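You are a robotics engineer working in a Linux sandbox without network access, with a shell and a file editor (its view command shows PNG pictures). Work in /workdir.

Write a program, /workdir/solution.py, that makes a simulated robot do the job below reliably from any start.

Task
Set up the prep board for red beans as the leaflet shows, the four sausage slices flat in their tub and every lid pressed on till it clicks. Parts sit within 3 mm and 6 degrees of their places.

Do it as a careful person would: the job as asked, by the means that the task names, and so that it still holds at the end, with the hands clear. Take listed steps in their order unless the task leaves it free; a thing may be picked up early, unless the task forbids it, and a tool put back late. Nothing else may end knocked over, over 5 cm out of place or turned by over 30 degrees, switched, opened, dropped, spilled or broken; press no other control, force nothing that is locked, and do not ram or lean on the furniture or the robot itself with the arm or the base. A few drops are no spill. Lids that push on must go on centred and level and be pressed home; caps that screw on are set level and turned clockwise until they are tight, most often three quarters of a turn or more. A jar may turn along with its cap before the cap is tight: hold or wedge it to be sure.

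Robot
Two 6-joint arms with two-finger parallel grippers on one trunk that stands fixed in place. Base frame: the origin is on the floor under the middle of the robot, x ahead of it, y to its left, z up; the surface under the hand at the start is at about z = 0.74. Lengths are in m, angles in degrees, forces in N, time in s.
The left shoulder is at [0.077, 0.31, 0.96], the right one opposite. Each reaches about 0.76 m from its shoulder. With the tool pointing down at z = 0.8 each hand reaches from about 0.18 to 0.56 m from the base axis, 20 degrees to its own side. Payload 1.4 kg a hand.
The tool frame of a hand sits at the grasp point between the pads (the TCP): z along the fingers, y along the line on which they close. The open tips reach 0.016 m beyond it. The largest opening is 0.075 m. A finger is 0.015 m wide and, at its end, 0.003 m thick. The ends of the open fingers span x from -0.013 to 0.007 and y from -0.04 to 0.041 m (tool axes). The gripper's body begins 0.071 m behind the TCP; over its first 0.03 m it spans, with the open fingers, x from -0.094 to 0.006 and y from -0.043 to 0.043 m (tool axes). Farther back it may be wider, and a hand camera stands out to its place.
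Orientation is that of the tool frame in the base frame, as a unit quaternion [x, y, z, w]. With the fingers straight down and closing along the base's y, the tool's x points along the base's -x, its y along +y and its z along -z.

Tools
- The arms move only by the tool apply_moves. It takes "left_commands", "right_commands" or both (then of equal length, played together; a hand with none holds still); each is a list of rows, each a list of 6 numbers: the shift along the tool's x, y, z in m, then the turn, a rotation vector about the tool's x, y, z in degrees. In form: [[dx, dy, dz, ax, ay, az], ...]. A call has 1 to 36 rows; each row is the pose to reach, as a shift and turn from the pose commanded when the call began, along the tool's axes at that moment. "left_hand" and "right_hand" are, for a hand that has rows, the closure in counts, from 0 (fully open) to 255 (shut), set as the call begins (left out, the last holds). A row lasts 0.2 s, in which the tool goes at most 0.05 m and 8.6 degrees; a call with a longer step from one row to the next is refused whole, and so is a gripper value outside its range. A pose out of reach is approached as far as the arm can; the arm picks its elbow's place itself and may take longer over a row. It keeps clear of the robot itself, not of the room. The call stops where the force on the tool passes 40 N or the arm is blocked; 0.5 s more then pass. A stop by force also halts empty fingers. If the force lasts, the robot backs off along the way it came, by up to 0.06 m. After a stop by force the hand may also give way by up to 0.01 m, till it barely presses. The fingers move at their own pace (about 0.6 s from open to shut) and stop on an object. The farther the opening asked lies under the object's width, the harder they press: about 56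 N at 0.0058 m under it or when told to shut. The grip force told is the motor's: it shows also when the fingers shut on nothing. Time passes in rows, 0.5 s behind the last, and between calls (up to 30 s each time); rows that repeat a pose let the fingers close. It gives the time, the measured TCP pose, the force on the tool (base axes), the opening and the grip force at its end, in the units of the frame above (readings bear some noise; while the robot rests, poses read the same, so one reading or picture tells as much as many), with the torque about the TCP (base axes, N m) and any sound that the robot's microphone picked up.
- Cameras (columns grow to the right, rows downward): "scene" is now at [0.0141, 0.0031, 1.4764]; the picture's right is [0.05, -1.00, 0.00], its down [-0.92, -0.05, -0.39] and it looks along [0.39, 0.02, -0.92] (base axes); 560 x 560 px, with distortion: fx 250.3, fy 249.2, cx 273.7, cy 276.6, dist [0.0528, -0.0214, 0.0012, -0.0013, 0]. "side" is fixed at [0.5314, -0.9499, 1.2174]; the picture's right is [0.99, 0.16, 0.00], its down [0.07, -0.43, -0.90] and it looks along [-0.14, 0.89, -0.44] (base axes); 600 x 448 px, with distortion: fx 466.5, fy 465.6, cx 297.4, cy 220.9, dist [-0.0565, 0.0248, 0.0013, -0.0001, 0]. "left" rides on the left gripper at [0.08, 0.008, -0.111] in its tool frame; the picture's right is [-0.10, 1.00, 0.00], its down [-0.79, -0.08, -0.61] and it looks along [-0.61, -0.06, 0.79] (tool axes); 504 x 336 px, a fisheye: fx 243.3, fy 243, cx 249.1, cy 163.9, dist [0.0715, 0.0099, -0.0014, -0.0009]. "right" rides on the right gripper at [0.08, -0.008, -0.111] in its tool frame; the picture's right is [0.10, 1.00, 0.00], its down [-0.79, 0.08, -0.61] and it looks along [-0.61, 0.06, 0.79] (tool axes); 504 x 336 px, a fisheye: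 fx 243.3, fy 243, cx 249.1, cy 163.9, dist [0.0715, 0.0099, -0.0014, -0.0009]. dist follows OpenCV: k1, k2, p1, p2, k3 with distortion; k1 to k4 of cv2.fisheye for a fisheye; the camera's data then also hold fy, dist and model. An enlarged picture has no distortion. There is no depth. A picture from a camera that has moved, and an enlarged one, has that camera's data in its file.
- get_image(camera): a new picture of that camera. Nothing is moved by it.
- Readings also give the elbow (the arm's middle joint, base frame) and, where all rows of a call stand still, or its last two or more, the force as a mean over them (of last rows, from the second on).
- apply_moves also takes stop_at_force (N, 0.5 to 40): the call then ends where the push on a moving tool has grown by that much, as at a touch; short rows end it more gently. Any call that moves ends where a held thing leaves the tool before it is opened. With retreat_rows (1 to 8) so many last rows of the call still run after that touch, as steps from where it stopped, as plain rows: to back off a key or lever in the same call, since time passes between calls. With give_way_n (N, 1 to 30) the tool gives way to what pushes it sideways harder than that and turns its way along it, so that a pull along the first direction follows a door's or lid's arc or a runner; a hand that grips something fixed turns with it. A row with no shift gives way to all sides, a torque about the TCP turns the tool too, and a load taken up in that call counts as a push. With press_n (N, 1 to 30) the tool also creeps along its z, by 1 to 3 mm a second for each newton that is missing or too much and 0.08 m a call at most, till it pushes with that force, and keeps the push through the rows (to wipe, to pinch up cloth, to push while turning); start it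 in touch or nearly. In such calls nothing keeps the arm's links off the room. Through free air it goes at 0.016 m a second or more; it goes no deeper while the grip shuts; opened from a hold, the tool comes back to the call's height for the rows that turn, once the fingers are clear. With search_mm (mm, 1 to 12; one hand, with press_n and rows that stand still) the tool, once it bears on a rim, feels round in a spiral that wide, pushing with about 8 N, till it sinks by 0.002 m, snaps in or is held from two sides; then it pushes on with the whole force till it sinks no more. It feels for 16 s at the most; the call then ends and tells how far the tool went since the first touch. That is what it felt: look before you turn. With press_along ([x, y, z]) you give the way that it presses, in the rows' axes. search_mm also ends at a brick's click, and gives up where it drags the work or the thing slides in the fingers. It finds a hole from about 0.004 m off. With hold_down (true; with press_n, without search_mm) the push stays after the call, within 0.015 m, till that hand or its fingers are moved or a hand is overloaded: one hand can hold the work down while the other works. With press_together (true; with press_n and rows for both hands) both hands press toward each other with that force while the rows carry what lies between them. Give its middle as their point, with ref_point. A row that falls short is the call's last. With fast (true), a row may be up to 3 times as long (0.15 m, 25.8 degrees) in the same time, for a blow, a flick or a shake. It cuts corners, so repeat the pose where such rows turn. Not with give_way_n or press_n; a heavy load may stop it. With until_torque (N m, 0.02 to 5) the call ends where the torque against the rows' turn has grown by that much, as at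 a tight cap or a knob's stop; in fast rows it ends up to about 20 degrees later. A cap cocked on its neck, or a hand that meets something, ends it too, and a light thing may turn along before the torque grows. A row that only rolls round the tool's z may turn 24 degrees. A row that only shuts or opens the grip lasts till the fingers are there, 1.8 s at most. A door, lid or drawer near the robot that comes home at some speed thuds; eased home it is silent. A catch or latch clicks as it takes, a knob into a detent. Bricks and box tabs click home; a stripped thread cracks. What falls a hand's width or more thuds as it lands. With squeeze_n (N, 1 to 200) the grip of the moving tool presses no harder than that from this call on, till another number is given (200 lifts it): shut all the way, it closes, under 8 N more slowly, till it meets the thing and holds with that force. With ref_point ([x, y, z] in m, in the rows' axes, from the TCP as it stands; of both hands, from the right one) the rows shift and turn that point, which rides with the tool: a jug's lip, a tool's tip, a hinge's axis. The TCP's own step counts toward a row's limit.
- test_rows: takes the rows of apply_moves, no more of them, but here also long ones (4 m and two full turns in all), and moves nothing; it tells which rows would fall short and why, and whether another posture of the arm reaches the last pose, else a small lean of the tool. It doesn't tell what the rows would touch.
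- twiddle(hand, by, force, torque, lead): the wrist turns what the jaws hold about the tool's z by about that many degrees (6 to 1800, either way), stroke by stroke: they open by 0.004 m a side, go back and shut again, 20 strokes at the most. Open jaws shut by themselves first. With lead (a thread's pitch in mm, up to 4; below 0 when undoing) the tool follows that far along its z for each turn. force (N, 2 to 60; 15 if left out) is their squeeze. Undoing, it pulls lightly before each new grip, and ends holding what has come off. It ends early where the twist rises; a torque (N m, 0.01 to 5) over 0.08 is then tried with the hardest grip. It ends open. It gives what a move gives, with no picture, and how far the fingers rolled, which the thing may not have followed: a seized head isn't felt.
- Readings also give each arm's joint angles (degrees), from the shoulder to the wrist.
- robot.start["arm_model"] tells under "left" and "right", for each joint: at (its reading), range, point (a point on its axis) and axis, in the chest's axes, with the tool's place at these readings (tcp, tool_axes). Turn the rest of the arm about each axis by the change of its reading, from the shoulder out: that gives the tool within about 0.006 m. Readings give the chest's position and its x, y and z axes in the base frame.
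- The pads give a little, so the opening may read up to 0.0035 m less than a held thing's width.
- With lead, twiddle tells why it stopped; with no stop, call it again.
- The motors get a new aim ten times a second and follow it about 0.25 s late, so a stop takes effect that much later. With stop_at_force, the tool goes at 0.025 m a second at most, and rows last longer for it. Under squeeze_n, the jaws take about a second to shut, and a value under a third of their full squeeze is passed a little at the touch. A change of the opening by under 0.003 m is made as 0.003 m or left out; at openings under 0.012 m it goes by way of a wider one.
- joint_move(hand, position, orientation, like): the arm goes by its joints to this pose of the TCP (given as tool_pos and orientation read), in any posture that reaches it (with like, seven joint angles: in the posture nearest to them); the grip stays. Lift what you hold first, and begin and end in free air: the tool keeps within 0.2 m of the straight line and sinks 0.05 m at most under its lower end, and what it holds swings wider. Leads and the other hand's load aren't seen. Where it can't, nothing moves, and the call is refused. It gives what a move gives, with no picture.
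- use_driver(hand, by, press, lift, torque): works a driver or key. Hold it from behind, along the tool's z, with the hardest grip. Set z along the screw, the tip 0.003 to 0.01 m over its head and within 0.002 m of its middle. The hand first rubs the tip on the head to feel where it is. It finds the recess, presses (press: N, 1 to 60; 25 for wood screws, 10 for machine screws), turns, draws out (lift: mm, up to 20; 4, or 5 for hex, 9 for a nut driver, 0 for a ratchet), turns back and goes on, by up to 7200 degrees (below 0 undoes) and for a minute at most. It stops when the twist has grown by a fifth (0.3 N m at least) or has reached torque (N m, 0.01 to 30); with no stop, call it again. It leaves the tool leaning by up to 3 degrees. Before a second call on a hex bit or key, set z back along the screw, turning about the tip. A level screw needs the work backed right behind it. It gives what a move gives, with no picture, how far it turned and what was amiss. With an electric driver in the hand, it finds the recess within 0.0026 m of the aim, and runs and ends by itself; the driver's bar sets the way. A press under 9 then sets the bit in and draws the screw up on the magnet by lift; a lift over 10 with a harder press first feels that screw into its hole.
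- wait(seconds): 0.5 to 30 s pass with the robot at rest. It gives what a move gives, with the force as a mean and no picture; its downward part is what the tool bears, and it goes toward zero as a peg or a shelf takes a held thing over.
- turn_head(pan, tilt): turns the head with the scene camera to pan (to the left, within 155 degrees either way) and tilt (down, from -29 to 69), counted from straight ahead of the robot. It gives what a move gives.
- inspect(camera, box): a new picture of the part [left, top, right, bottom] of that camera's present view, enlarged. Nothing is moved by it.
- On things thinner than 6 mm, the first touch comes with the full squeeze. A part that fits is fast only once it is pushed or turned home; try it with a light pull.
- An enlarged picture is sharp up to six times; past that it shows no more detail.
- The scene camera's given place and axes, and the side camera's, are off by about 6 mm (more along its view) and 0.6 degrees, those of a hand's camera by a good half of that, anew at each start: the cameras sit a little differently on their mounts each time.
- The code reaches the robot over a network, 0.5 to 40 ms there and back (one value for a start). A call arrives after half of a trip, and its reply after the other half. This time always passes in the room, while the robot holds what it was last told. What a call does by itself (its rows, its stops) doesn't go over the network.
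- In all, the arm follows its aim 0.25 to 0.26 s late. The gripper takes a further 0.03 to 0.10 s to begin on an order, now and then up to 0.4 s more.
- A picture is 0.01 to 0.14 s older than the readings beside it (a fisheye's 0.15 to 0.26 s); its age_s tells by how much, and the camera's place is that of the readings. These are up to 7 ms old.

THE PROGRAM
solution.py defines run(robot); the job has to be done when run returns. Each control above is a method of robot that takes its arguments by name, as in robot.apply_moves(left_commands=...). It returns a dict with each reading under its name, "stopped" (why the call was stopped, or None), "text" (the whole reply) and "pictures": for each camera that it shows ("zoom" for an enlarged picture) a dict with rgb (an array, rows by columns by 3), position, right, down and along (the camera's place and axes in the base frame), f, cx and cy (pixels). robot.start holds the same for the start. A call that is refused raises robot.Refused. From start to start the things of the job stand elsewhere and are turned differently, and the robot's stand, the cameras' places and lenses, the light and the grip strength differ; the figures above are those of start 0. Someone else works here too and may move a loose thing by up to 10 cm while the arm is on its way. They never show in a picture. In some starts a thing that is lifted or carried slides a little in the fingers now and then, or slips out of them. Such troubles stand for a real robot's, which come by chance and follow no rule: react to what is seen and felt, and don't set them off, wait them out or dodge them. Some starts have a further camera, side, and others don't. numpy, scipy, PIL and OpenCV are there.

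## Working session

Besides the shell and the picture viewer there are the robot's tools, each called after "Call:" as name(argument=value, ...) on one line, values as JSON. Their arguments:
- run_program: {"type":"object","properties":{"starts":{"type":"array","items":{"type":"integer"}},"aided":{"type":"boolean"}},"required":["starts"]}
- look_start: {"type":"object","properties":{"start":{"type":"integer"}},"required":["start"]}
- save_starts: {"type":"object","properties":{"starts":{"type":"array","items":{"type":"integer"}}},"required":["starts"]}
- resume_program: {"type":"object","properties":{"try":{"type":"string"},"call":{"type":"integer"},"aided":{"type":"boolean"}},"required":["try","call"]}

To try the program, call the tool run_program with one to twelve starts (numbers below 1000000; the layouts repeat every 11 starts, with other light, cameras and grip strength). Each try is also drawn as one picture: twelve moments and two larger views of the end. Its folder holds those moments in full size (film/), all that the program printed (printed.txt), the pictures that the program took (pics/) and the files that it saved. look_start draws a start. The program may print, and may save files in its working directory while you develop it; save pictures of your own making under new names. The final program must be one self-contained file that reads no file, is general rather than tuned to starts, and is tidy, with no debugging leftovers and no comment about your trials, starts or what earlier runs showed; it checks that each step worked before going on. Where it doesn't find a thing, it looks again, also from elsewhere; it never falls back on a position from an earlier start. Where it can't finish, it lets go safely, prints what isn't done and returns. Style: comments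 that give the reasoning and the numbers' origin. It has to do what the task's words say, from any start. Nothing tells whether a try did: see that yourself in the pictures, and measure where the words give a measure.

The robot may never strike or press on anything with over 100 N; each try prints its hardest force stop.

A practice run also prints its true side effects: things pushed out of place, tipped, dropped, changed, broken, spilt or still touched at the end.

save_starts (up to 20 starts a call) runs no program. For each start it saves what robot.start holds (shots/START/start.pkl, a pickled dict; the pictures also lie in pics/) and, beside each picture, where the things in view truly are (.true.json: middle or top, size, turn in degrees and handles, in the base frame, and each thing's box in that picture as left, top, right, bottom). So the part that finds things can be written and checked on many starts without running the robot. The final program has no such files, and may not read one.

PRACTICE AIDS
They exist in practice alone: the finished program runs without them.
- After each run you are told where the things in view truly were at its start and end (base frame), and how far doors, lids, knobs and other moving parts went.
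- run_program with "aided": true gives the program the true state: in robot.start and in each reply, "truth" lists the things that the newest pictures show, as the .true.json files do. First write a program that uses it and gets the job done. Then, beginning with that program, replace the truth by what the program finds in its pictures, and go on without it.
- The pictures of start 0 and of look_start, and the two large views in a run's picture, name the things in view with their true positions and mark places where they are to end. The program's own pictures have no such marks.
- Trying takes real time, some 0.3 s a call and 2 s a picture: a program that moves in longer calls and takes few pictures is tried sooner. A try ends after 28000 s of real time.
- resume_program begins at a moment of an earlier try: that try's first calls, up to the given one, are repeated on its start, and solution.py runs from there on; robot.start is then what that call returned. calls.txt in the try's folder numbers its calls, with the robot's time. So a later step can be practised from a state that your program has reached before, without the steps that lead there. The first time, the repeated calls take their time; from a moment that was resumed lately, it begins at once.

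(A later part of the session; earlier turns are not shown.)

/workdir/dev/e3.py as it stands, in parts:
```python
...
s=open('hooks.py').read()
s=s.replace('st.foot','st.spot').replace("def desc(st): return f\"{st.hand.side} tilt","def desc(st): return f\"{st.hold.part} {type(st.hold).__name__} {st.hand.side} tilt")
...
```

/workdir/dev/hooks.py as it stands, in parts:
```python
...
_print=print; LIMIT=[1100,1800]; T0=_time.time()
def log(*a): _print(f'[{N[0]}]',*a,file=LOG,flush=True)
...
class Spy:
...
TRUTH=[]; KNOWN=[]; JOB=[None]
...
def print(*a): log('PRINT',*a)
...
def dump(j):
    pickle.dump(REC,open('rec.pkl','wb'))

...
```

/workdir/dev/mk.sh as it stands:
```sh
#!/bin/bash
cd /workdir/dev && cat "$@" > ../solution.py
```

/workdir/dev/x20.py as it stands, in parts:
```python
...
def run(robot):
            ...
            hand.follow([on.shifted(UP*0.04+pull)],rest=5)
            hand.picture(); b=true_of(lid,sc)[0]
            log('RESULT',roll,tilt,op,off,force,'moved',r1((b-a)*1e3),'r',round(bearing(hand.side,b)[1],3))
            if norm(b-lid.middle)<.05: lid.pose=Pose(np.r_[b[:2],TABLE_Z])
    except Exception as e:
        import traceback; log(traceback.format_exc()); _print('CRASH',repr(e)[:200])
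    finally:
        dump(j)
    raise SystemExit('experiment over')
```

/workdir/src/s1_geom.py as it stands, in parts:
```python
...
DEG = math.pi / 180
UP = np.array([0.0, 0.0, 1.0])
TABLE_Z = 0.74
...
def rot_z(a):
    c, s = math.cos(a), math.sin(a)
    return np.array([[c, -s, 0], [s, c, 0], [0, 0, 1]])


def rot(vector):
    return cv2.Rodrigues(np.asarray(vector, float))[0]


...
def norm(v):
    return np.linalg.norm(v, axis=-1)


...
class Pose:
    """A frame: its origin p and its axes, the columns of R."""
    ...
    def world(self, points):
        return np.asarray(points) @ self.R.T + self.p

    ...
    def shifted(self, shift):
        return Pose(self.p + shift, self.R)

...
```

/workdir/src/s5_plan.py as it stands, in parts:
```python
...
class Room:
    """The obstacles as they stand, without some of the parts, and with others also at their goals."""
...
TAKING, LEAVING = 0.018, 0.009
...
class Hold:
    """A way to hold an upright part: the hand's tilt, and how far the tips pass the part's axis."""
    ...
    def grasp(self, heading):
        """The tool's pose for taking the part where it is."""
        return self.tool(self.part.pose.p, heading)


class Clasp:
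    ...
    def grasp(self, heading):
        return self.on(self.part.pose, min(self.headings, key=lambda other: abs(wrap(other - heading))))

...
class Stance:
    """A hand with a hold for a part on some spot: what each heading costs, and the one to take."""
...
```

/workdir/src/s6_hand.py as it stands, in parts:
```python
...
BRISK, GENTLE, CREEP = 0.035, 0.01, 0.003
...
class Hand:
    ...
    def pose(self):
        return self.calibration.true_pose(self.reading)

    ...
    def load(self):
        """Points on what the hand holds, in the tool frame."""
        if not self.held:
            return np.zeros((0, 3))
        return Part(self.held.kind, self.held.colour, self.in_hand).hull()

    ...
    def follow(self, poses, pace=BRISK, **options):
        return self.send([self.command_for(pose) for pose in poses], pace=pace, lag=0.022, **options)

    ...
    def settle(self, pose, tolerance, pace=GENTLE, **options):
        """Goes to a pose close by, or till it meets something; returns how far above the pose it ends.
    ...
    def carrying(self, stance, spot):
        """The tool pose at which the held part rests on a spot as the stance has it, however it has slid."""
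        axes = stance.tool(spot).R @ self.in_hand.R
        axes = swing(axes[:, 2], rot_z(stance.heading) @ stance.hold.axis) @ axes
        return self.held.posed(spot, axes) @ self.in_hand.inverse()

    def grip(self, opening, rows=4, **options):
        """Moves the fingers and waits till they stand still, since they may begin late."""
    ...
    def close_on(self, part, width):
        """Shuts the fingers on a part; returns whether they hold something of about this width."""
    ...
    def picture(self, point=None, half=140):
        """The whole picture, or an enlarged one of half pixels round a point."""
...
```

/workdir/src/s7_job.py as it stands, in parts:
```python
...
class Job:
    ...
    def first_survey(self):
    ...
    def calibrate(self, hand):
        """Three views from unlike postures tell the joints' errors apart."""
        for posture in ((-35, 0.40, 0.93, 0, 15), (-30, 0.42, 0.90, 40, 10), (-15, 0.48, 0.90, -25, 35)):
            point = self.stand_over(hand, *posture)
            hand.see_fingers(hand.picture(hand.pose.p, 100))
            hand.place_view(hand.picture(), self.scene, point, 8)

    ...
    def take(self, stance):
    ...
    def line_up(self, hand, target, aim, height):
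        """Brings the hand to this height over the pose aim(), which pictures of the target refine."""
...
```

View /workdir/pics/dr.png

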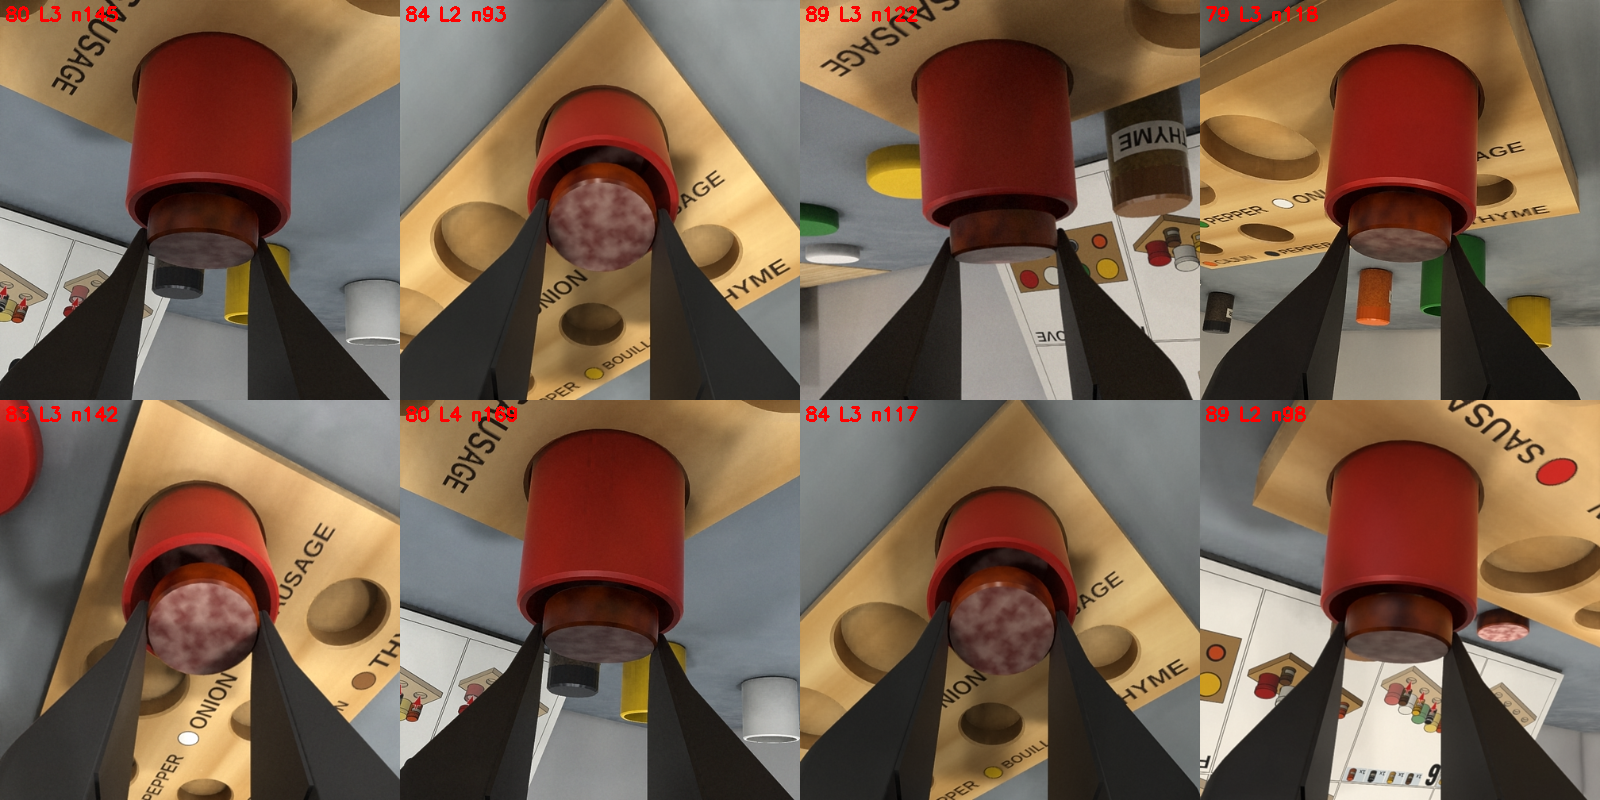

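```bash
cd /workdir; ls start0/pics shots | head -30; python - <<'EOF'
import json,glob
f=sorted(glob.glob('/workdir/shots/*/pics/*scene*.true.json')+glob.glob('/workdir/shots/*/*scene*.true.json'))[:1]
print(f); t=json.load(open(f[0]))
for x in (t if isinstance(t,list) else t.get('things',t)): print(str(x)[:330])
EOF
```

```text
shots:
0
1
10
11
12
13
14
15
16
17
18
19
2
3
4
5
6
7
8
9

start0/pics:
000_left.json
000_left.png
000_right.json
000_right.png
000_scene.json
000_scene.png
000_side.json
['/workdir/shots/0/pics/000_scene.true.json']
{'name': 'prep board', 'centre': [0.515, 0.129, 0.751], 'size': [0.33, 0.164, 0.022], 'yaw': -91.0, 'tilt': 0, 'foot_top_z': [0.74, 0.762], 'box': [192, 202, 294, 251]}
{'name': 'celery tub', 'centre': [0.547, 0.467, 0.77], 'size': [0.054, 0.054, 0.06], 'yaw': -88.0, 'tilt': 0, 'foot_top_z': [0.74, 0.8], 'box': [134, 198, 158, 222]}
{'name': 'pepper tub', 'centre': [0.704, 0.358, 0.77], 'size': [0.054, 0.054, 0.06], 'yaw': -99.0, 'tilt': 0, 'foot_top_z': [0.74, 0.8], 'box': [177, 165, 197, 188]}
{'name': 'onion tub', 'centre': [0.661, 0.087, 0.77], 'size': [0.054, 0.054, 0.06], 'yaw': 171.0, 'tilt': 0, 'foot_top_z': [0.74, 0.8], 'box': [252, 178, 268, 200]}
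{'name': 'sausage tub', 'centre': [0.665, 0.484, 0.77], 'size': [0.054, 0.054, 0.06], 'yaw': 124.0, 'tilt': 0, 'foot_top_z': [0.74, 0.8], 'box': [138, 171, 161, 195]}
{'name': 'cajun seasoning jar', 'centre': [0.539, 0.341, 0.768], 'size': [0.036, 0.036, 0.056], 'yaw': 148.0, 'tilt': 0, 'foot_top_z': [0.74, 0.796], 'box': [175, 204, 191, 223]}
{'name': 'black pepper jar', 'centre': [0.362, 0.289, 0.768], 'size': [0.036, 0.036, 0.056], 'yaw': -154.0, 'tilt': 0, 'foot_top_z': [0.74, 0.796], 'box': [180, 251, 197, 269]}
{'name': 'bouillon jar', 'centre': [0.407, 0.439, 0.768], 'size': [0.036, 0.036, 0.056], 'yaw': 152.0, 'tilt': 0, 'foot_top_z': [0.74, 0.796], 'box': [135, 237, 154, 255]}
{'name': 'thyme jar', 'centre': [0.666, 0.206, 0.768], 'size': [0.036, 0.036, 0.056], 'yaw': 4.0, 'tilt': 0, 'foot_top_z': [0.74, 0.796], 'box': [221, 177, 233, 196]}
{'name': 'thick sausage slice', 'centre': [0.356, -0.288, 0.746], 'size': [0.038, 0.038, 0.012], 'yaw': 159.0, 'tilt': 0, 'foot_top_z': [0.74, 0.752], 'box': [365, 267, 378, 280]}
{'name': 'thick sausage slice', 'centre': [0.357, 0.043, 0.746], 'size': [0.038, 0.038, 0.012], 'yaw': 145.0, 'tilt': 0, 'foot_top_z': [0.74, 0.752], 'box': [261, 262, 273, 275]}
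{'name': 'thick sausage slice', 'centre': [0.657, -0.032, 0.746], 'size': [0.038, 0.038, 0.012], 'yaw': -80.0, 'tilt': 0, 'foot_top_z': [0.74, 0.752], 'box': [287, 191, 298, 201]}
{'name': 'thick sausage slice', 'centre': [0.357, -0.212, 0.746], 'size': [0.038, 0.038, 0.012], 'yaw': -132.0, 'tilt': 0, 'foot_top_z': [0.74, 0.752], 'box': [340, 267, 354, 278]}
{'name': 'tub lid', 'centre': [0.604, -0.127, 0.747], 'size': [0.06, 0.06, 0.014], 'yaw': -92.0, 'tilt': 0, 'foot_top_z': [0.74, 0.754], 'box': [310, 201, 328, 217]}
{'name': 'tub lid', 'centre': [0.632, -0.434, 0.747], 'size': [0.06, 0.06, 0.014], 'yaw': 105.0, 'tilt': 0, 'foot_top_z': [0.74, 0.754], 'box': [401, 198, 415, 213]}
{'name': 'tub lid', 'centre': [0.452, -0.359, 0.747], 'size': [0.06, 0.06, 0.014], 'yaw': -108.0, 'tilt': 0, 'foot_top_z': [0.74, 0.754], 'box': [380, 241, 401, 257]}
```

View /workdir/start0/pics/000_side.png

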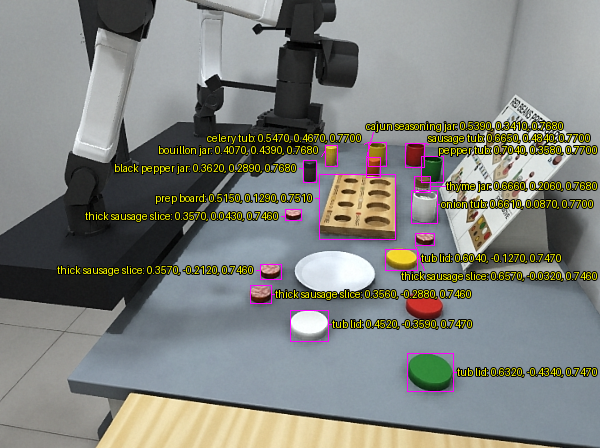

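```bash
cd /workdir/dev; cat > x23.py <<'EOF'
# drops one slice on another on the table, again and again; ends by raising
LIMIT[:]=[260,900]
import os
CONDS=[(43,0,0),(31,0,0),(43,8,0),(31,8,0),(36,0,0),(24,0,0)]
def run(robot):
    j=JOB[0]=Job(Spy(robot)); sc=j.scene; RN=np.random.default_rng(); out=[]
    try:
        j.first_survey(); hand=j.hands[1]; j.calibrate(hand)
        S=[s for s in sc.slices if s.pose.p[2]<.742]
        tilt=RN.choice([10,38])*DEG
        def st(p,without): return Stance(hand,Hold(p,tilt,0.003*math.sin(tilt)),p.pose.p,Room(sc,without))
        S.sort(key=lambda p:st(p,[p]).cost); B=S[0]
        A=min((s for s in sc.slices if s is not B),key=lambda p:st(p,[p]).cost)
        pick=st(A,[A]); put=Stance(hand,pick.hold,B.top,Room(sc,[A,B]),LEAVING)
        log('COSTS',pick.cost,put.cost)
        if put.cost==math.inf or pick.cost==math.inf: raise SystemExit('no stance')
        j.take(pick)
        j.line_up(hand,B,lambda:hand.carrying(put,B.top),0.02)
        def both():
            T=sorted((np.array(t['centre']).tolist()+[t.get('tilt') or 0] for t in TRUTH if t['name']=='thick sausage slice' and norm((np.array(t['centre'])-B.middle+D[0])[:2])<.03),key=lambda a:a[2])
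            return np.array(T)
        D=[np.zeros(3)]; hand.picture(); T=both(); D[0]=(B.middle-T[0,:3])*(1,1,0); log('DELTA',D[0],T)
        order=list(RN.permutation(len(CONDS)))*5
        for k in order:
            h,lean,mode=CONDS[k]
            aim=hand.carrying(put,B.top+UP*h*.001)
            if lean:
                mid=aim.world(hand.in_hand.world(UP*.006)); R=rot(aim.R[:,1]*lean*DEG*RN.choice([-1,1]))
                aim=Pose(mid+R@(aim.p-mid),R@aim.R)
            hand.settle(aim,0.0012)
            hand.picture(); T0=both()
            release(hand,put,mode)
            hand.picture(); T1=both()
            hand.held=None
            if len(T0)<2 or len(T1)<2 or T1[1,2]-T1[0,2]<.01: log('BAD',T0,T1); break
            M=rot_z(-put.heading)*1e3
            out.append(dict(h=h,lean=lean,mode=mode,tilt=round(tilt/DEG),off=M@(T0[1,:3]-T0[0,:3]),move=M@(T1[1,:3]-T0[1,:3]),base=M@(T1[0,:3]-T0[0,:3]),lean0=T0[1,3]))
            log('RESULT',out[-1]); pickle.dump(out,open('table.pkl','wb'))
            B.pose=Pose(np.r_[(T1[0,:3]+D[0])[:2],TABLE_Z]); A.pose=Pose(np.r_[(T1[1,:3]+D[0])[:2],TABLE_Z+.0126])
            g=pick.hold.grasp(put.heading)
            hand.follow([g.shifted(UP*.012)],GENTLE,rest=2,opening=pick.opening)
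            hand.settle(g,0.0018,0.005)
            if not hand.close_on(A,pick.hold.width): log('BAD grasp'); break
    except Exception as e:
        import traceback; log(traceback.format_exc()); _print('CRASH',repr(e)[:200])
    raise SystemExit('experiment over')
def release(hand,put,mode):
    hand.grip(put.opening)
EOF
./mk.sh ../src/s*.py hooks.py x23.py
cat > h14.py <<'EOF'
import pickle,glob,sys,numpy as np,collections
np.set_printoptions(precision=1,suppress=True,linewidth=220,floatmode='fixed')
R=[]
for d in sorted(sum((glob.glob(f'/workdir/runs/{a}*') for a in sys.argv[1:]),[])):
    try: r=pickle.load(open(d+'/table.pkl','rb'))
    except Exception: r=[]
    print(d[-9:],len(r),r and r[0]['tilt'],end='; '); R+=r
print()
G=collections.defaultdict(list)
for r in R: G[r['h'],r['lean'],r['mode']].append(r)
for k in sorted(G):
    m=np.array([r['move'][:2] for r in G[k]]); n=np.hypot(*m.T)
    print(k,len(n),'rms %.2f'%np.sqrt((n**2).mean()),'mean',m.mean(0),'z %.0f'%np.mean([r['off'][2]-12.6 for r in G[k]]),np.sort(n)[::-1][:14])
EOF
```

```text
(no output)
```

Call:
run_program(starts=[79,80,81,82,83,84,85,87], aided=true)

```text
start 79: the program crashed; ended at 361 s after 261 calls; force stops 0; side effects: none; picture: runs/060_start79/film.png
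truly, at the start (base frame, m): prep board middle [0.431, -0.012, 0.751], turned -176.0 degrees; celery tub middle [0.343, 0.364, 0.77], turned 56.0 degrees; pepper tub middle [0.366, 0.14, 0.77], turned -16.0 degrees; onion tub middle [0.707, 0.389, 0.77], turned -75.0 degrees; sausage tub middle [0.49, 0.407, 0.77], turned -149.0 degrees; cajun seasoning jar middle [0.476, 0.198, 0.768], turned -157.0 degrees; black pepper jar middle [0.76, 0.238, 0.768], turned -154.0 degrees; bouillon jar middle [0.668, 0.069, 0.768], turned -45.0 degrees; thyme jar middle [0.639, 0.278, 0.768], turned -116.0 degrees; thick sausage slice middle [0.516, -0.517, 0.746], turned 40.0 degrees; thick sausage slice middle [0.664, -0.119, 0.746], turned 72.0 degrees; thick sausage slice middle [0.617, -0.29, 0.746], turned 154.0 degrees; thick sausage slice middle [0.304, -0.309, 0.746], turned 83.0 degrees; tub lid middle [0.563, -0.445, 0.747], turned 89.0 degrees; tub lid middle [0.735, -0.446, 0.747], turned -49.0 degrees; tub lid middle [0.393, -0.471, 0.747], turned 68.0 degrees
truly, at the end (base frame, m): prep board middle [0.431, -0.012, 0.751], turned -176.0 degrees; celery tub middle [0.343, 0.364, 0.77], turned 56.0 degrees; pepper tub middle [0.366, 0.14, 0.77], turned -16.0 degrees; onion tub middle [0.707, 0.389, 0.77], turned -75.0 degrees; sausage tub middle [0.49, 0.407, 0.77], turned -149.0 degrees; cajun seasoning jar middle [0.476, 0.198, 0.768], turned -157.0 degrees; black pepper jar middle [0.76, 0.238, 0.768], turned -154.0 degrees; bouillon jar middle [0.668, 0.069, 0.768], turned -45.0 degrees; thyme jar middle [0.639, 0.278, 0.768], turned -116.0 degrees; thick sausage slice middle [0.304, -0.309, 0.759], turned 131.0 degrees; thick sausage slice middle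 [0.664, -0.119, 0.746], turned 72.0 degrees; thick sausage slice middle [0.617, -0.29, 0.746], turned 154.0 degrees; thick sausage slice middle [0.304, -0.309, 0.746], turned 82.0 degrees; tub lid middle [0.563, -0.445, 0.747], turned 89.0 degrees; tub lid middle [0.735, -0.446, 0.747], turned -49.0 degrees; tub lid middle [0.393, -0.471, 0.747], turned 68.0 degrees
limit

start 80: the program crashed; ended at 357 s after 261 calls; force stops 0; side effects: none; picture: runs/060_start80/film.png
truly, at the start (base frame, m): prep board middle [0.449, -0.002, 0.751], turned 6.0 degrees; celery tub middle [0.694, 0.234, 0.77], turned 101.0 degrees; pepper tub middle [0.363, 0.323, 0.77], turned 133.0 degrees; onion tub middle [0.664, 0.383, 0.77], turned 155.0 degrees; sausage tub middle [0.462, 0.158, 0.77], turned -29.0 degrees; cajun seasoning jar middle [0.511, 0.308, 0.768], turned 41.0 degrees; black pepper jar middle [0.692, 0.145, 0.768], turned -93.0 degrees; bouillon jar middle [0.459, 0.495, 0.768], turned -171.0 degrees; thyme jar middle [0.364, 0.194, 0.768], turned 41.0 degrees; thick sausage slice middle [0.553, -0.261, 0.75], turned -85.0 degrees; thick sausage slice middle [0.585, -0.352, 0.746], turned -8.0 degrees; thick sausage slice middle [0.39, -0.283, 0.746], turned -80.0 degrees; thick sausage slice middle [0.673, -0.023, 0.746], turned -40.0 degrees; tub lid middle [0.674, -0.238, 0.747], turned 115.0 degrees; tub lid middle [0.751, -0.393, 0.747], turned 78.0 degrees; tub lid middle [0.444, -0.392, 0.747], turned 35.0 degrees
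truly, at the end (base frame, m): prep board middle [0.449, -0.002, 0.751], turned 6.0 degrees; celery tub middle [0.694, 0.234, 0.77], turned 101.0 degrees; pepper tub middle [0.363, 0.323, 0.77], turned 133.0 degrees; onion tub middle [0.664, 0.383, 0.77], turned 155.0 degrees; sausage tub middle [0.462, 0.158, 0.77], turned -29.0 degrees; cajun seasoning jar middle [0.511, 0.308, 0.768], turned 41.0 degrees; black pepper jar middle [0.692, 0.145, 0.768], turned -93.0 degrees; bouillon jar middle [0.459, 0.495, 0.768], turned -171.0 degrees; thyme jar middle [0.364, 0.194, 0.768], turned 41.0 degrees; thick sausage slice middle [0.584, -0.355, 0.759], turned -106.0 degrees; thick sausage slice middle [0.585, -0.355, 0.746], turned -7.0 degrees; thick sausage slice middle [0.39, -0.283, 0.746], turned -80.0 degrees; thick sausage slice middle [0.673, -0.023, 0.746], turned -40.0 degrees; tub lid middle [0.674, -0.238, 0.747], turned 115.0 degrees; tub lid middle [0.751, -0.393, 0.747], turned 78.0 degrees; tub lid middle [0.444, -0.392, 0.747], turned 35.0 degrees
limit

start 81: the program crashed; ended at 369 s after 261 calls; force stops 0; side effects: pb slice is still touched; picture: runs/060_start81/film.png
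truly, at the start (base frame, m): prep board middle [0.457, -0.002, 0.751], turned -6.0 degrees; celery tub middle [0.506, 0.371, 0.77], turned -66.0 degrees; pepper tub middle [0.375, 0.213, 0.77], turned 59.0 degrees; onion tub middle [0.615, 0.158, 0.77], turned -8.0 degrees; sausage tub middle [0.724, 0.371, 0.77], turned -94.0 degrees; cajun seasoning jar middle [0.527, 0.173, 0.768], turned -42.0 degrees; black pepper jar middle [0.512, 0.477, 0.768], turned 97.0 degrees; bouillon jar middle [0.292, 0.267, 0.768], turned -121.0 degrees; thyme jar middle [0.642, 0.364, 0.768], turned -57.0 degrees; thick sausage slice middle [0.464, -0.4, 0.746], turned 6.0 degrees; thick sausage slice middle [0.647, -0.153, 0.746], turned -140.0 degrees; thick sausage slice middle [0.384, -0.144, 0.746], turned 126.0 degrees; thick sausage slice middle [0.536, -0.244, 0.75], turned 87.0 degrees; tub lid middle [0.282, -0.265, 0.747], turned -134.0 degrees; tub lid middle [0.676, -0.396, 0.747], turned -102.0 degrees; tub lid middle [0.734, -0.506, 0.747], turned 86.0 degrees
truly, at the end (base frame, m): prep board middle [0.457, -0.002, 0.751], turned -6.0 degrees; celery tub middle [0.506, 0.371, 0.77], turned -66.0 degrees; pepper tub middle [0.375, 0.213, 0.77], turned 59.0 degrees; onion tub middle [0.615, 0.158, 0.77], turned -8.0 degrees; sausage tub middle [0.724, 0.371, 0.77], turned -94.0 degrees; cajun seasoning jar middle [0.527, 0.173, 0.768], turned -42.0 degrees; black pepper jar middle [0.512, 0.477, 0.768], turned 97.0 degrees; bouillon jar middle [0.292, 0.267, 0.768], turned -121.0 degrees; thyme jar middle [0.642, 0.364, 0.768], turned -57.0 degrees; thick sausage slice middle [0.464, -0.401, 0.746], turned 6.0 degrees; thick sausage slice middle [0.647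, -0.153, 0.746], turned -140.0 degrees; thick sausage slice middle [0.384, -0.144, 0.746], turned 126.0 degrees; thick sausage slice middle [0.462, -0.401, 0.759], turned 70.0 degrees; tub lid middle [0.282, -0.265, 0.747], turned -134.0 degrees; tub lid middle [0.676, -0.396, 0.747], turned -102.0 degrees; tub lid middle [0.734, -0.506, 0.747], turned 86.0 degrees
limit

start 82: the program crashed; ended at 356 s after 261 calls; force stops 0; side effects: none; picture: runs/060_start82/film.png
truly, at the start (base frame, m): prep board middle [0.453, 0.022, 0.751], turned 37.0 degrees; celery tub middle [0.663, 0.318, 0.77], turned 38.0 degrees; pepper tub middle [0.561, 0.249, 0.77], turned -141.0 degrees; onion tub middle [0.538, 0.357, 0.77], turned -160.0 degrees; sausage tub middle [0.472, 0.272, 0.77], turned -167.0 degrees; cajun seasoning jar middle [0.398, 0.339, 0.768], turned 22.0 degrees; black pepper jar middle [0.446, 0.475, 0.768], turned 69.0 degrees; bouillon jar middle [0.742, 0.253, 0.768], turned 134.0 degrees; thyme jar middle [0.368, 0.256, 0.768], turned -134.0 degrees; thick sausage slice middle [0.612, -0.199, 0.746], turned 172.0 degrees; thick sausage slice middle [0.518, -0.42, 0.746], turned -110.0 degrees; thick sausage slice middle [0.51, -0.263, 0.751], turned 134.0 degrees; thick sausage slice middle [0.298, -0.292, 0.746], turned 102.0 degrees; tub lid middle [0.692, -0.366, 0.747], turned -21.0 degrees; tub lid middle [0.527, -0.546, 0.747], turned 9.0 degrees; tub lid middle [0.419, -0.481, 0.747], turned 50.0 degrees
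truly, at the end (base frame, m): prep board middle [0.453, 0.022, 0.751], turned 37.0 degrees; celery tub middle [0.663, 0.318, 0.77], turned 38.0 degrees; pepper tub middle [0.561, 0.249, 0.77], turned -141.0 degrees; onion tub middle [0.538, 0.357, 0.77], turned -160.0 degrees; sausage tub middle [0.472, 0.272, 0.77], turned -167.0 degrees; cajun seasoning jar middle [0.398, 0.339, 0.768], turned 22.0 degrees; black pepper jar middle [0.446, 0.475, 0.768], turned 69.0 degrees; bouillon jar middle [0.742, 0.253, 0.768], turned 134.0 degrees; thyme jar middle [0.368, 0.256, 0.768], turned -134.0 degrees; thick sausage slice middle [0.612, -0.199, 0.746], turned 172.0 degrees; thick sausage slice middle [0.519, -0.42, 0.746], turned -111.0 degrees; thick sausage slice middle [0.519, -0.419, 0.759], turned 102.0 degrees; thick sausage slice middle [0.298, -0.292, 0.746], turned 102.0 degrees; tub lid middle [0.692, -0.366, 0.747], turned -21.0 degrees; tub lid middle [0.527, -0.546, 0.747], turned 9.0 degrees; tub lid middle [0.419, -0.481, 0.747], turned 50.0 degrees
limit

start 83: the program crashed; ended at 368 s after 261 calls; force stops 0; side effects: pb slice is still touched; picture: runs/060_start83/film.png
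truly, at the start (base frame, m): prep board middle [0.516, -0.118, 0.751], turned -89.0 degrees; celery tub middle [0.595, 0.295, 0.77], turned -165.0 degrees; pepper tub middle [0.412, 0.343, 0.77], turned -20.0 degrees; onion tub middle [0.505, 0.123, 0.77], turned -128.0 degrees; sausage tub middle [0.367, 0.144, 0.77], turned 83.0 degrees; cajun seasoning jar middle [0.682, 0.12, 0.768], turned 19.0 degrees; black pepper jar middle [0.727, 0.255, 0.768], turned 12.0 degrees; bouillon jar middle [0.64, -0.052, 0.768], turned 109.0 degrees; thyme jar middle [0.356, 0.034, 0.768], turned -19.0 degrees; thick sausage slice middle [0.364, -0.515, 0.746], turned 147.0 degrees; thick sausage slice middle [0.314, -0.176, 0.746], turned -150.0 degrees; thick sausage slice middle [0.601, -0.327, 0.746], turned -169.0 degrees; thick sausage slice middle [0.255, -0.303, 0.746], turned -113.0 degrees; tub lid middle [0.332, -0.254, 0.747], turned 10.0 degrees; tub lid middle [0.613, -0.468, 0.747], turned 44.0 degrees; tub lid middle [0.482, -0.523, 0.747], turned 89.0 degrees
truly, at the end (base frame, m): prep board middle [0.516, -0.118, 0.751], turned -89.0 degrees; celery tub middle [0.595, 0.295, 0.77], turned -165.0 degrees; pepper tub middle [0.412, 0.343, 0.77], turned -20.0 degrees; onion tub middle [0.505, 0.123, 0.77], turned -128.0 degrees; sausage tub middle [0.367, 0.144, 0.77], turned 83.0 degrees; cajun seasoning jar middle [0.682, 0.12, 0.768], turned 19.0 degrees; black pepper jar middle [0.727, 0.255, 0.768], turned 12.0 degrees; bouillon jar middle [0.64, -0.052, 0.768], turned 109.0 degrees; thyme jar middle [0.356, 0.034, 0.768], turned -19.0 degrees; thick sausage slice middle [0.364, -0.513, 0.746], turned 146.0 degrees; thick sausage slice middle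 [0.364, -0.513, 0.792], turned 102.0 degrees; thick sausage slice middle [0.601, -0.327, 0.746], turned -169.0 degrees; thick sausage slice middle [0.255, -0.303, 0.746], turned -113.0 degrees; tub lid middle [0.332, -0.254, 0.747], turned 10.0 degrees; tub lid middle [0.613, -0.468, 0.747], turned 44.0 degrees; tub lid middle [0.482, -0.523, 0.747], turned 89.0 degrees
limit

start 84: the program crashed; ended at 356 s after 261 calls; force stops 0; side effects: none; picture: runs/060_start84/film.png
truly, at the start (base frame, m): prep board middle [0.438, 0.044, 0.751], turned -172.0 degrees; celery tub middle [0.696, 0.233, 0.77], turned -139.0 degrees; pepper tub middle [0.4, 0.33, 0.77], turned 59.0 degrees; onion tub middle [0.563, -0.146, 0.77], turned 4.0 degrees; sausage tub middle [0.634, 0.423, 0.77], turned -8.0 degrees; cajun seasoning jar middle [0.382, 0.194, 0.768], turned 164.0 degrees; black pepper jar middle [0.615, 0.208, 0.768], turned 22.0 degrees; bouillon jar middle [0.565, 0.351, 0.768], turned 18.0 degrees; thyme jar middle [0.531, 0.21, 0.768], turned -24.0 degrees; thick sausage slice middle [0.523, -0.488, 0.746], turned 78.0 degrees; thick sausage slice middle [0.29, -0.276, 0.746], turned -121.0 degrees; thick sausage slice middle [0.442, -0.305, 0.75], turned -135.0 degrees; thick sausage slice middle [0.431, -0.125, 0.746], turned 170.0 degrees; tub lid middle [0.644, -0.267, 0.747], turned -14.0 degrees; tub lid middle [0.751, -0.373, 0.747], turned -35.0 degrees; tub lid middle [0.387, -0.481, 0.747], turned 43.0 degrees
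truly, at the end (base frame, m): prep board middle [0.438, 0.044, 0.751], turned -172.0 degrees; celery tub middle [0.696, 0.233, 0.77], turned -139.0 degrees; pepper tub middle [0.4, 0.33, 0.77], turned 59.0 degrees; onion tub middle [0.563, -0.146, 0.77], turned 4.0 degrees; sausage tub middle [0.634, 0.423, 0.77], turned -8.0 degrees; cajun seasoning jar middle [0.382, 0.194, 0.768], turned 164.0 degrees; black pepper jar middle [0.615, 0.208, 0.768], turned 22.0 degrees; bouillon jar middle [0.565, 0.351, 0.768], turned 18.0 degrees; thyme jar middle [0.531, 0.21, 0.768], turned -24.0 degrees; thick sausage slice middle [0.523, -0.488, 0.746], turned 78.0 degrees; thick sausage slice middle [0.29, -0.276, 0.746], turned -121.0 degrees; thick sausage slice middle [0.433, -0.129, 0.759], turned -91.0 degrees; thick sausage slice middle [0.434, -0.128, 0.746], turned 169.0 degrees; tub lid middle [0.644, -0.267, 0.747], turned -14.0 degrees; tub lid middle [0.751, -0.373, 0.747], turned -35.0 degrees; tub lid middle [0.387, -0.481, 0.747], turned 43.0 degrees
limit

start 85: the program crashed; ended at 365 s after 261 calls; force stops 0; side effects: pb slice is still touched; picture: runs/060_start85/film.png
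truly, at the start (base frame, m): prep board middle [0.448, 0.091, 0.751], turned 175.0 degrees; celery tub middle [0.784, 0.445, 0.77], turned -166.0 degrees; pepper tub middle [0.677, 0.241, 0.77], turned 61.0 degrees; onion tub middle [0.392, 0.373, 0.77], turned 46.0 degrees; sausage tub middle [0.458, 0.511, 0.77], turned -140.0 degrees; cajun seasoning jar middle [0.642, 0.602, 0.768], turned 180.0 degrees; black pepper jar middle [0.468, 0.242, 0.768], turned 80.0 degrees; bouillon jar middle [0.396, 0.593, 0.768], turned -67.0 degrees; thyme jar middle [0.667, 0.096, 0.768], turned -63.0 degrees; thick sausage slice middle [0.562, -0.411, 0.746], turned 173.0 degrees; thick sausage slice middle [0.536, -0.166, 0.75], turned 131.0 degrees; thick sausage slice middle [0.667, 0.026, 0.746], turned 44.0 degrees; thick sausage slice middle [0.417, -0.253, 0.746], turned 114.0 degrees; tub lid middle [0.707, -0.073, 0.747], turned 36.0 degrees; tub lid middle [0.687, -0.379, 0.747], turned -133.0 degrees; tub lid middle [0.531, -0.307, 0.747], turned 60.0 degrees
truly, at the end (base frame, m): prep board middle [0.448, 0.091, 0.751], turned 175.0 degrees; celery tub middle [0.784, 0.445, 0.77], turned -166.0 degrees; pepper tub middle [0.677, 0.241, 0.77], turned 61.0 degrees; onion tub middle [0.392, 0.373, 0.77], turned 46.0 degrees; sausage tub middle [0.458, 0.511, 0.77], turned -140.0 degrees; cajun seasoning jar middle [0.642, 0.602, 0.768], turned 180.0 degrees; black pepper jar middle [0.468, 0.242, 0.768], turned 80.0 degrees; bouillon jar middle [0.396, 0.593, 0.768], turned -67.0 degrees; thyme jar middle [0.667, 0.096, 0.768], turned -63.0 degrees; thick sausage slice middle [0.562, -0.411, 0.746], turned 173.0 degrees; thick sausage slice middle [0.416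, -0.251, 0.8], turned 145.0 degrees; thick sausage slice middle [0.667, 0.026, 0.746], turned 44.0 degrees; thick sausage slice middle [0.418, -0.252, 0.746], turned 114.0 degrees; tub lid middle [0.707, -0.073, 0.747], turned 36.0 degrees; tub lid middle [0.687, -0.379, 0.747], turned -133.0 degrees; tub lid middle [0.531, -0.307, 0.747], turned 60.0 degrees
limit

start 87: the program crashed; ended at 362 s after 261 calls; force stops 0; side effects: pb slice is still touched; picture: runs/060_start87/film.png
truly, at the start (base frame, m): prep board middle [0.509, 0.085, 0.751], turned -88.0 degrees; celery tub middle [0.7, 0.425, 0.77], turned 104.0 degrees; pepper tub middle [0.361, 0.31, 0.77], turned -113.0 degrees; onion tub middle [0.65, 0.196, 0.77], turned -100.0 degrees; sausage tub middle [0.593, 0.528, 0.77], turned -93.0 degrees; cajun seasoning jar middle [0.726, 0.52, 0.768], turned -44.0 degrees; black pepper jar middle [0.499, 0.332, 0.768], turned 87.0 degrees; bouillon jar middle [0.606, 0.375, 0.768], turned -6.0 degrees; thyme jar middle [0.494, 0.497, 0.768], turned 91.0 degrees; thick sausage slice middle [0.496, -0.301, 0.746], turned 7.0 degrees; thick sausage slice middle [0.366, 0.076, 0.746], turned -150.0 degrees; thick sausage slice middle [0.419, -0.144, 0.746], turned -47.0 degrees; thick sausage slice middle [0.294, 0.109, 0.746], turned -83.0 degrees; tub lid middle [0.657, -0.123, 0.747], turned 29.0 degrees; tub lid middle [0.641, -0.389, 0.747], turned -145.0 degrees; tub lid middle [0.38, -0.379, 0.747], turned -17.0 degrees
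truly, at the end (base frame, m): prep board middle [0.509, 0.085, 0.751], turned -88.0 degrees; celery tub middle [0.7, 0.425, 0.77], turned 104.0 degrees; pepper tub middle [0.361, 0.31, 0.77], turned -113.0 degrees; onion tub middle [0.65, 0.196, 0.77], turned -100.0 degrees; sausage tub middle [0.593, 0.528, 0.77], turned -93.0 degrees; cajun seasoning jar middle [0.726, 0.52, 0.768], turned -44.0 degrees; black pepper jar middle [0.499, 0.332, 0.768], turned 87.0 degrees; bouillon jar middle [0.606, 0.375, 0.768], turned -6.0 degrees; thyme jar middle [0.494, 0.497, 0.768], turned 91.0 degrees; thick sausage slice middle [0.496, -0.301, 0.746], turned 7.0 degrees; thick sausage slice middle [0.291, 0.11, 0.759], turned -129.0 degrees; thick sausage slice middle [0.419, -0.144, 0.746], turned -47.0 degrees; thick sausage slice middle [0.291, 0.11, 0.746], turned -83.0 degrees; tub lid middle [0.657, -0.123, 0.747], turned 29.0 degrees; tub lid middle [0.641, -0.389, 0.747], turned -145.0 degrees; tub lid middle [0.38, -0.379, 0.747], turned -17.0 degrees
limit
```

```bash
cd /workdir/dev; python h14.py 060; grep -h "BAD\|Error\|Trouble" ../runs/060*/log.txt | cut -c1-200
```

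```text
0_start79 27 10; 0_start80 24 38; 0_start81 27 38; 0_start82 25 38; 0_start83 27 10; 0_start84 26 10; 0_start85 25 38; 0_start87 26 38; 
(24, 0, 0) 35 rms 0.81 mean [-0.3  0.0] z 23 [1.4 1.4 1.4 1.4 1.4 1.4 1.4 1.0 1.0 1.0 1.0 1.0 1.0 1.0]
(31, 0, 0) 35 rms 0.86 mean [-0.3  0.2] z 29 [2.2 2.2 1.4 1.4 1.4 1.4 1.4 1.0 1.0 1.0 1.0 1.0 1.0 0.0]
(31, 8, 0) 34 rms 1.68 mean [-0.2  0.2] z 30 [3.6 3.2 2.8 2.2 2.2 2.2 2.2 2.0 2.0 2.0 2.0 1.4 1.4 1.4]
(36, 0, 0) 35 rms 0.85 mean [-0.2 -0.0] z 34 [2.2 2.0 1.4 1.4 1.4 1.0 1.0 1.0 1.0 1.0 1.0 1.0 1.0 1.0]
(43, 0, 0) 34 rms 1.07 mean [-0.4  0.1] z 41 [3.0 2.8 2.2 2.2 1.4 1.0 1.0 1.0 1.0 1.0 1.0 1.0 1.0 1.0]
(43, 8, 0) 34 rms 2.09 mean [-0.6 -0.1] z 42 [5.0 4.1 3.6 3.2 3.2 3.0 2.8 2.2 2.2 2.2 2.0 2.0 2.0 2.0]
```

```bash
cd /workdir; ls; ls dev | head -100; wc -l src/*.py; diff -r src src_bak11 && echo same
```

```text
dev
k0.py
pics
runs
shots
solution.py
src
src_bak1
src_bak10
src_bak11
src_bak2
src_bak3
src_bak4
src_bak5
src_bak6
src_bak7
src_bak8
src_bak9
start0
a.out
a1.py
a10.py
a11.py
a12.py
a13.py
a14.py
a15.py
a16.py
a17.py
a18.py
a19.py
a2.py
a20.py
a21.py
a22.py
a23.py
a24.py
a25.py
a26.py
a27.py
a28.py
a3.py
a4.py
a5.py
a6.py
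a7.py
a8.py
a9.py
b.out
b1.py
b2.py
b3.py
b4.pkl
b4.py
b5.py
b6.py
b7.py
base0.py
c.out
c1.py
c2.py
c3.py
c4.py
cal3.pkl
d.out
drops.pkl
ds.sh
e1.py
e10.py
e2.py
e3.py
e4.py
e5.py
e6.py
e7.py
e9.py
ed.py
ex.pkl
f1.py
f1a.out
f1b.out
final_041.py
final_046.py
final_054.py
fs.sh
g1.py
g2.py
g3.py
g4.py
g5.py
g6.py
g7.py
g8.py
h1.py
h10.py
h11.py
h12.py
h13.py
h14.py
h2.py
h3.py
h4.py
h4_0.pkl
h4_1.pkl
h5.py
h6.py
h7.py
h7_0.out
h7_1.out
h8.py
h9.py
held.pkl
hooks.py
k0.out
k1.out
k1.py
k2.py
k2a.out
k2b.out
   117 src/s1_geom.py
   546 src/s2_vision.py
   210 src/s3_arm.py
   478 src/s4_find.py
   592 src/s5_plan.py
   313 src/s6_hand.py
   533 src/s7_job.py
  2789 total
same
```

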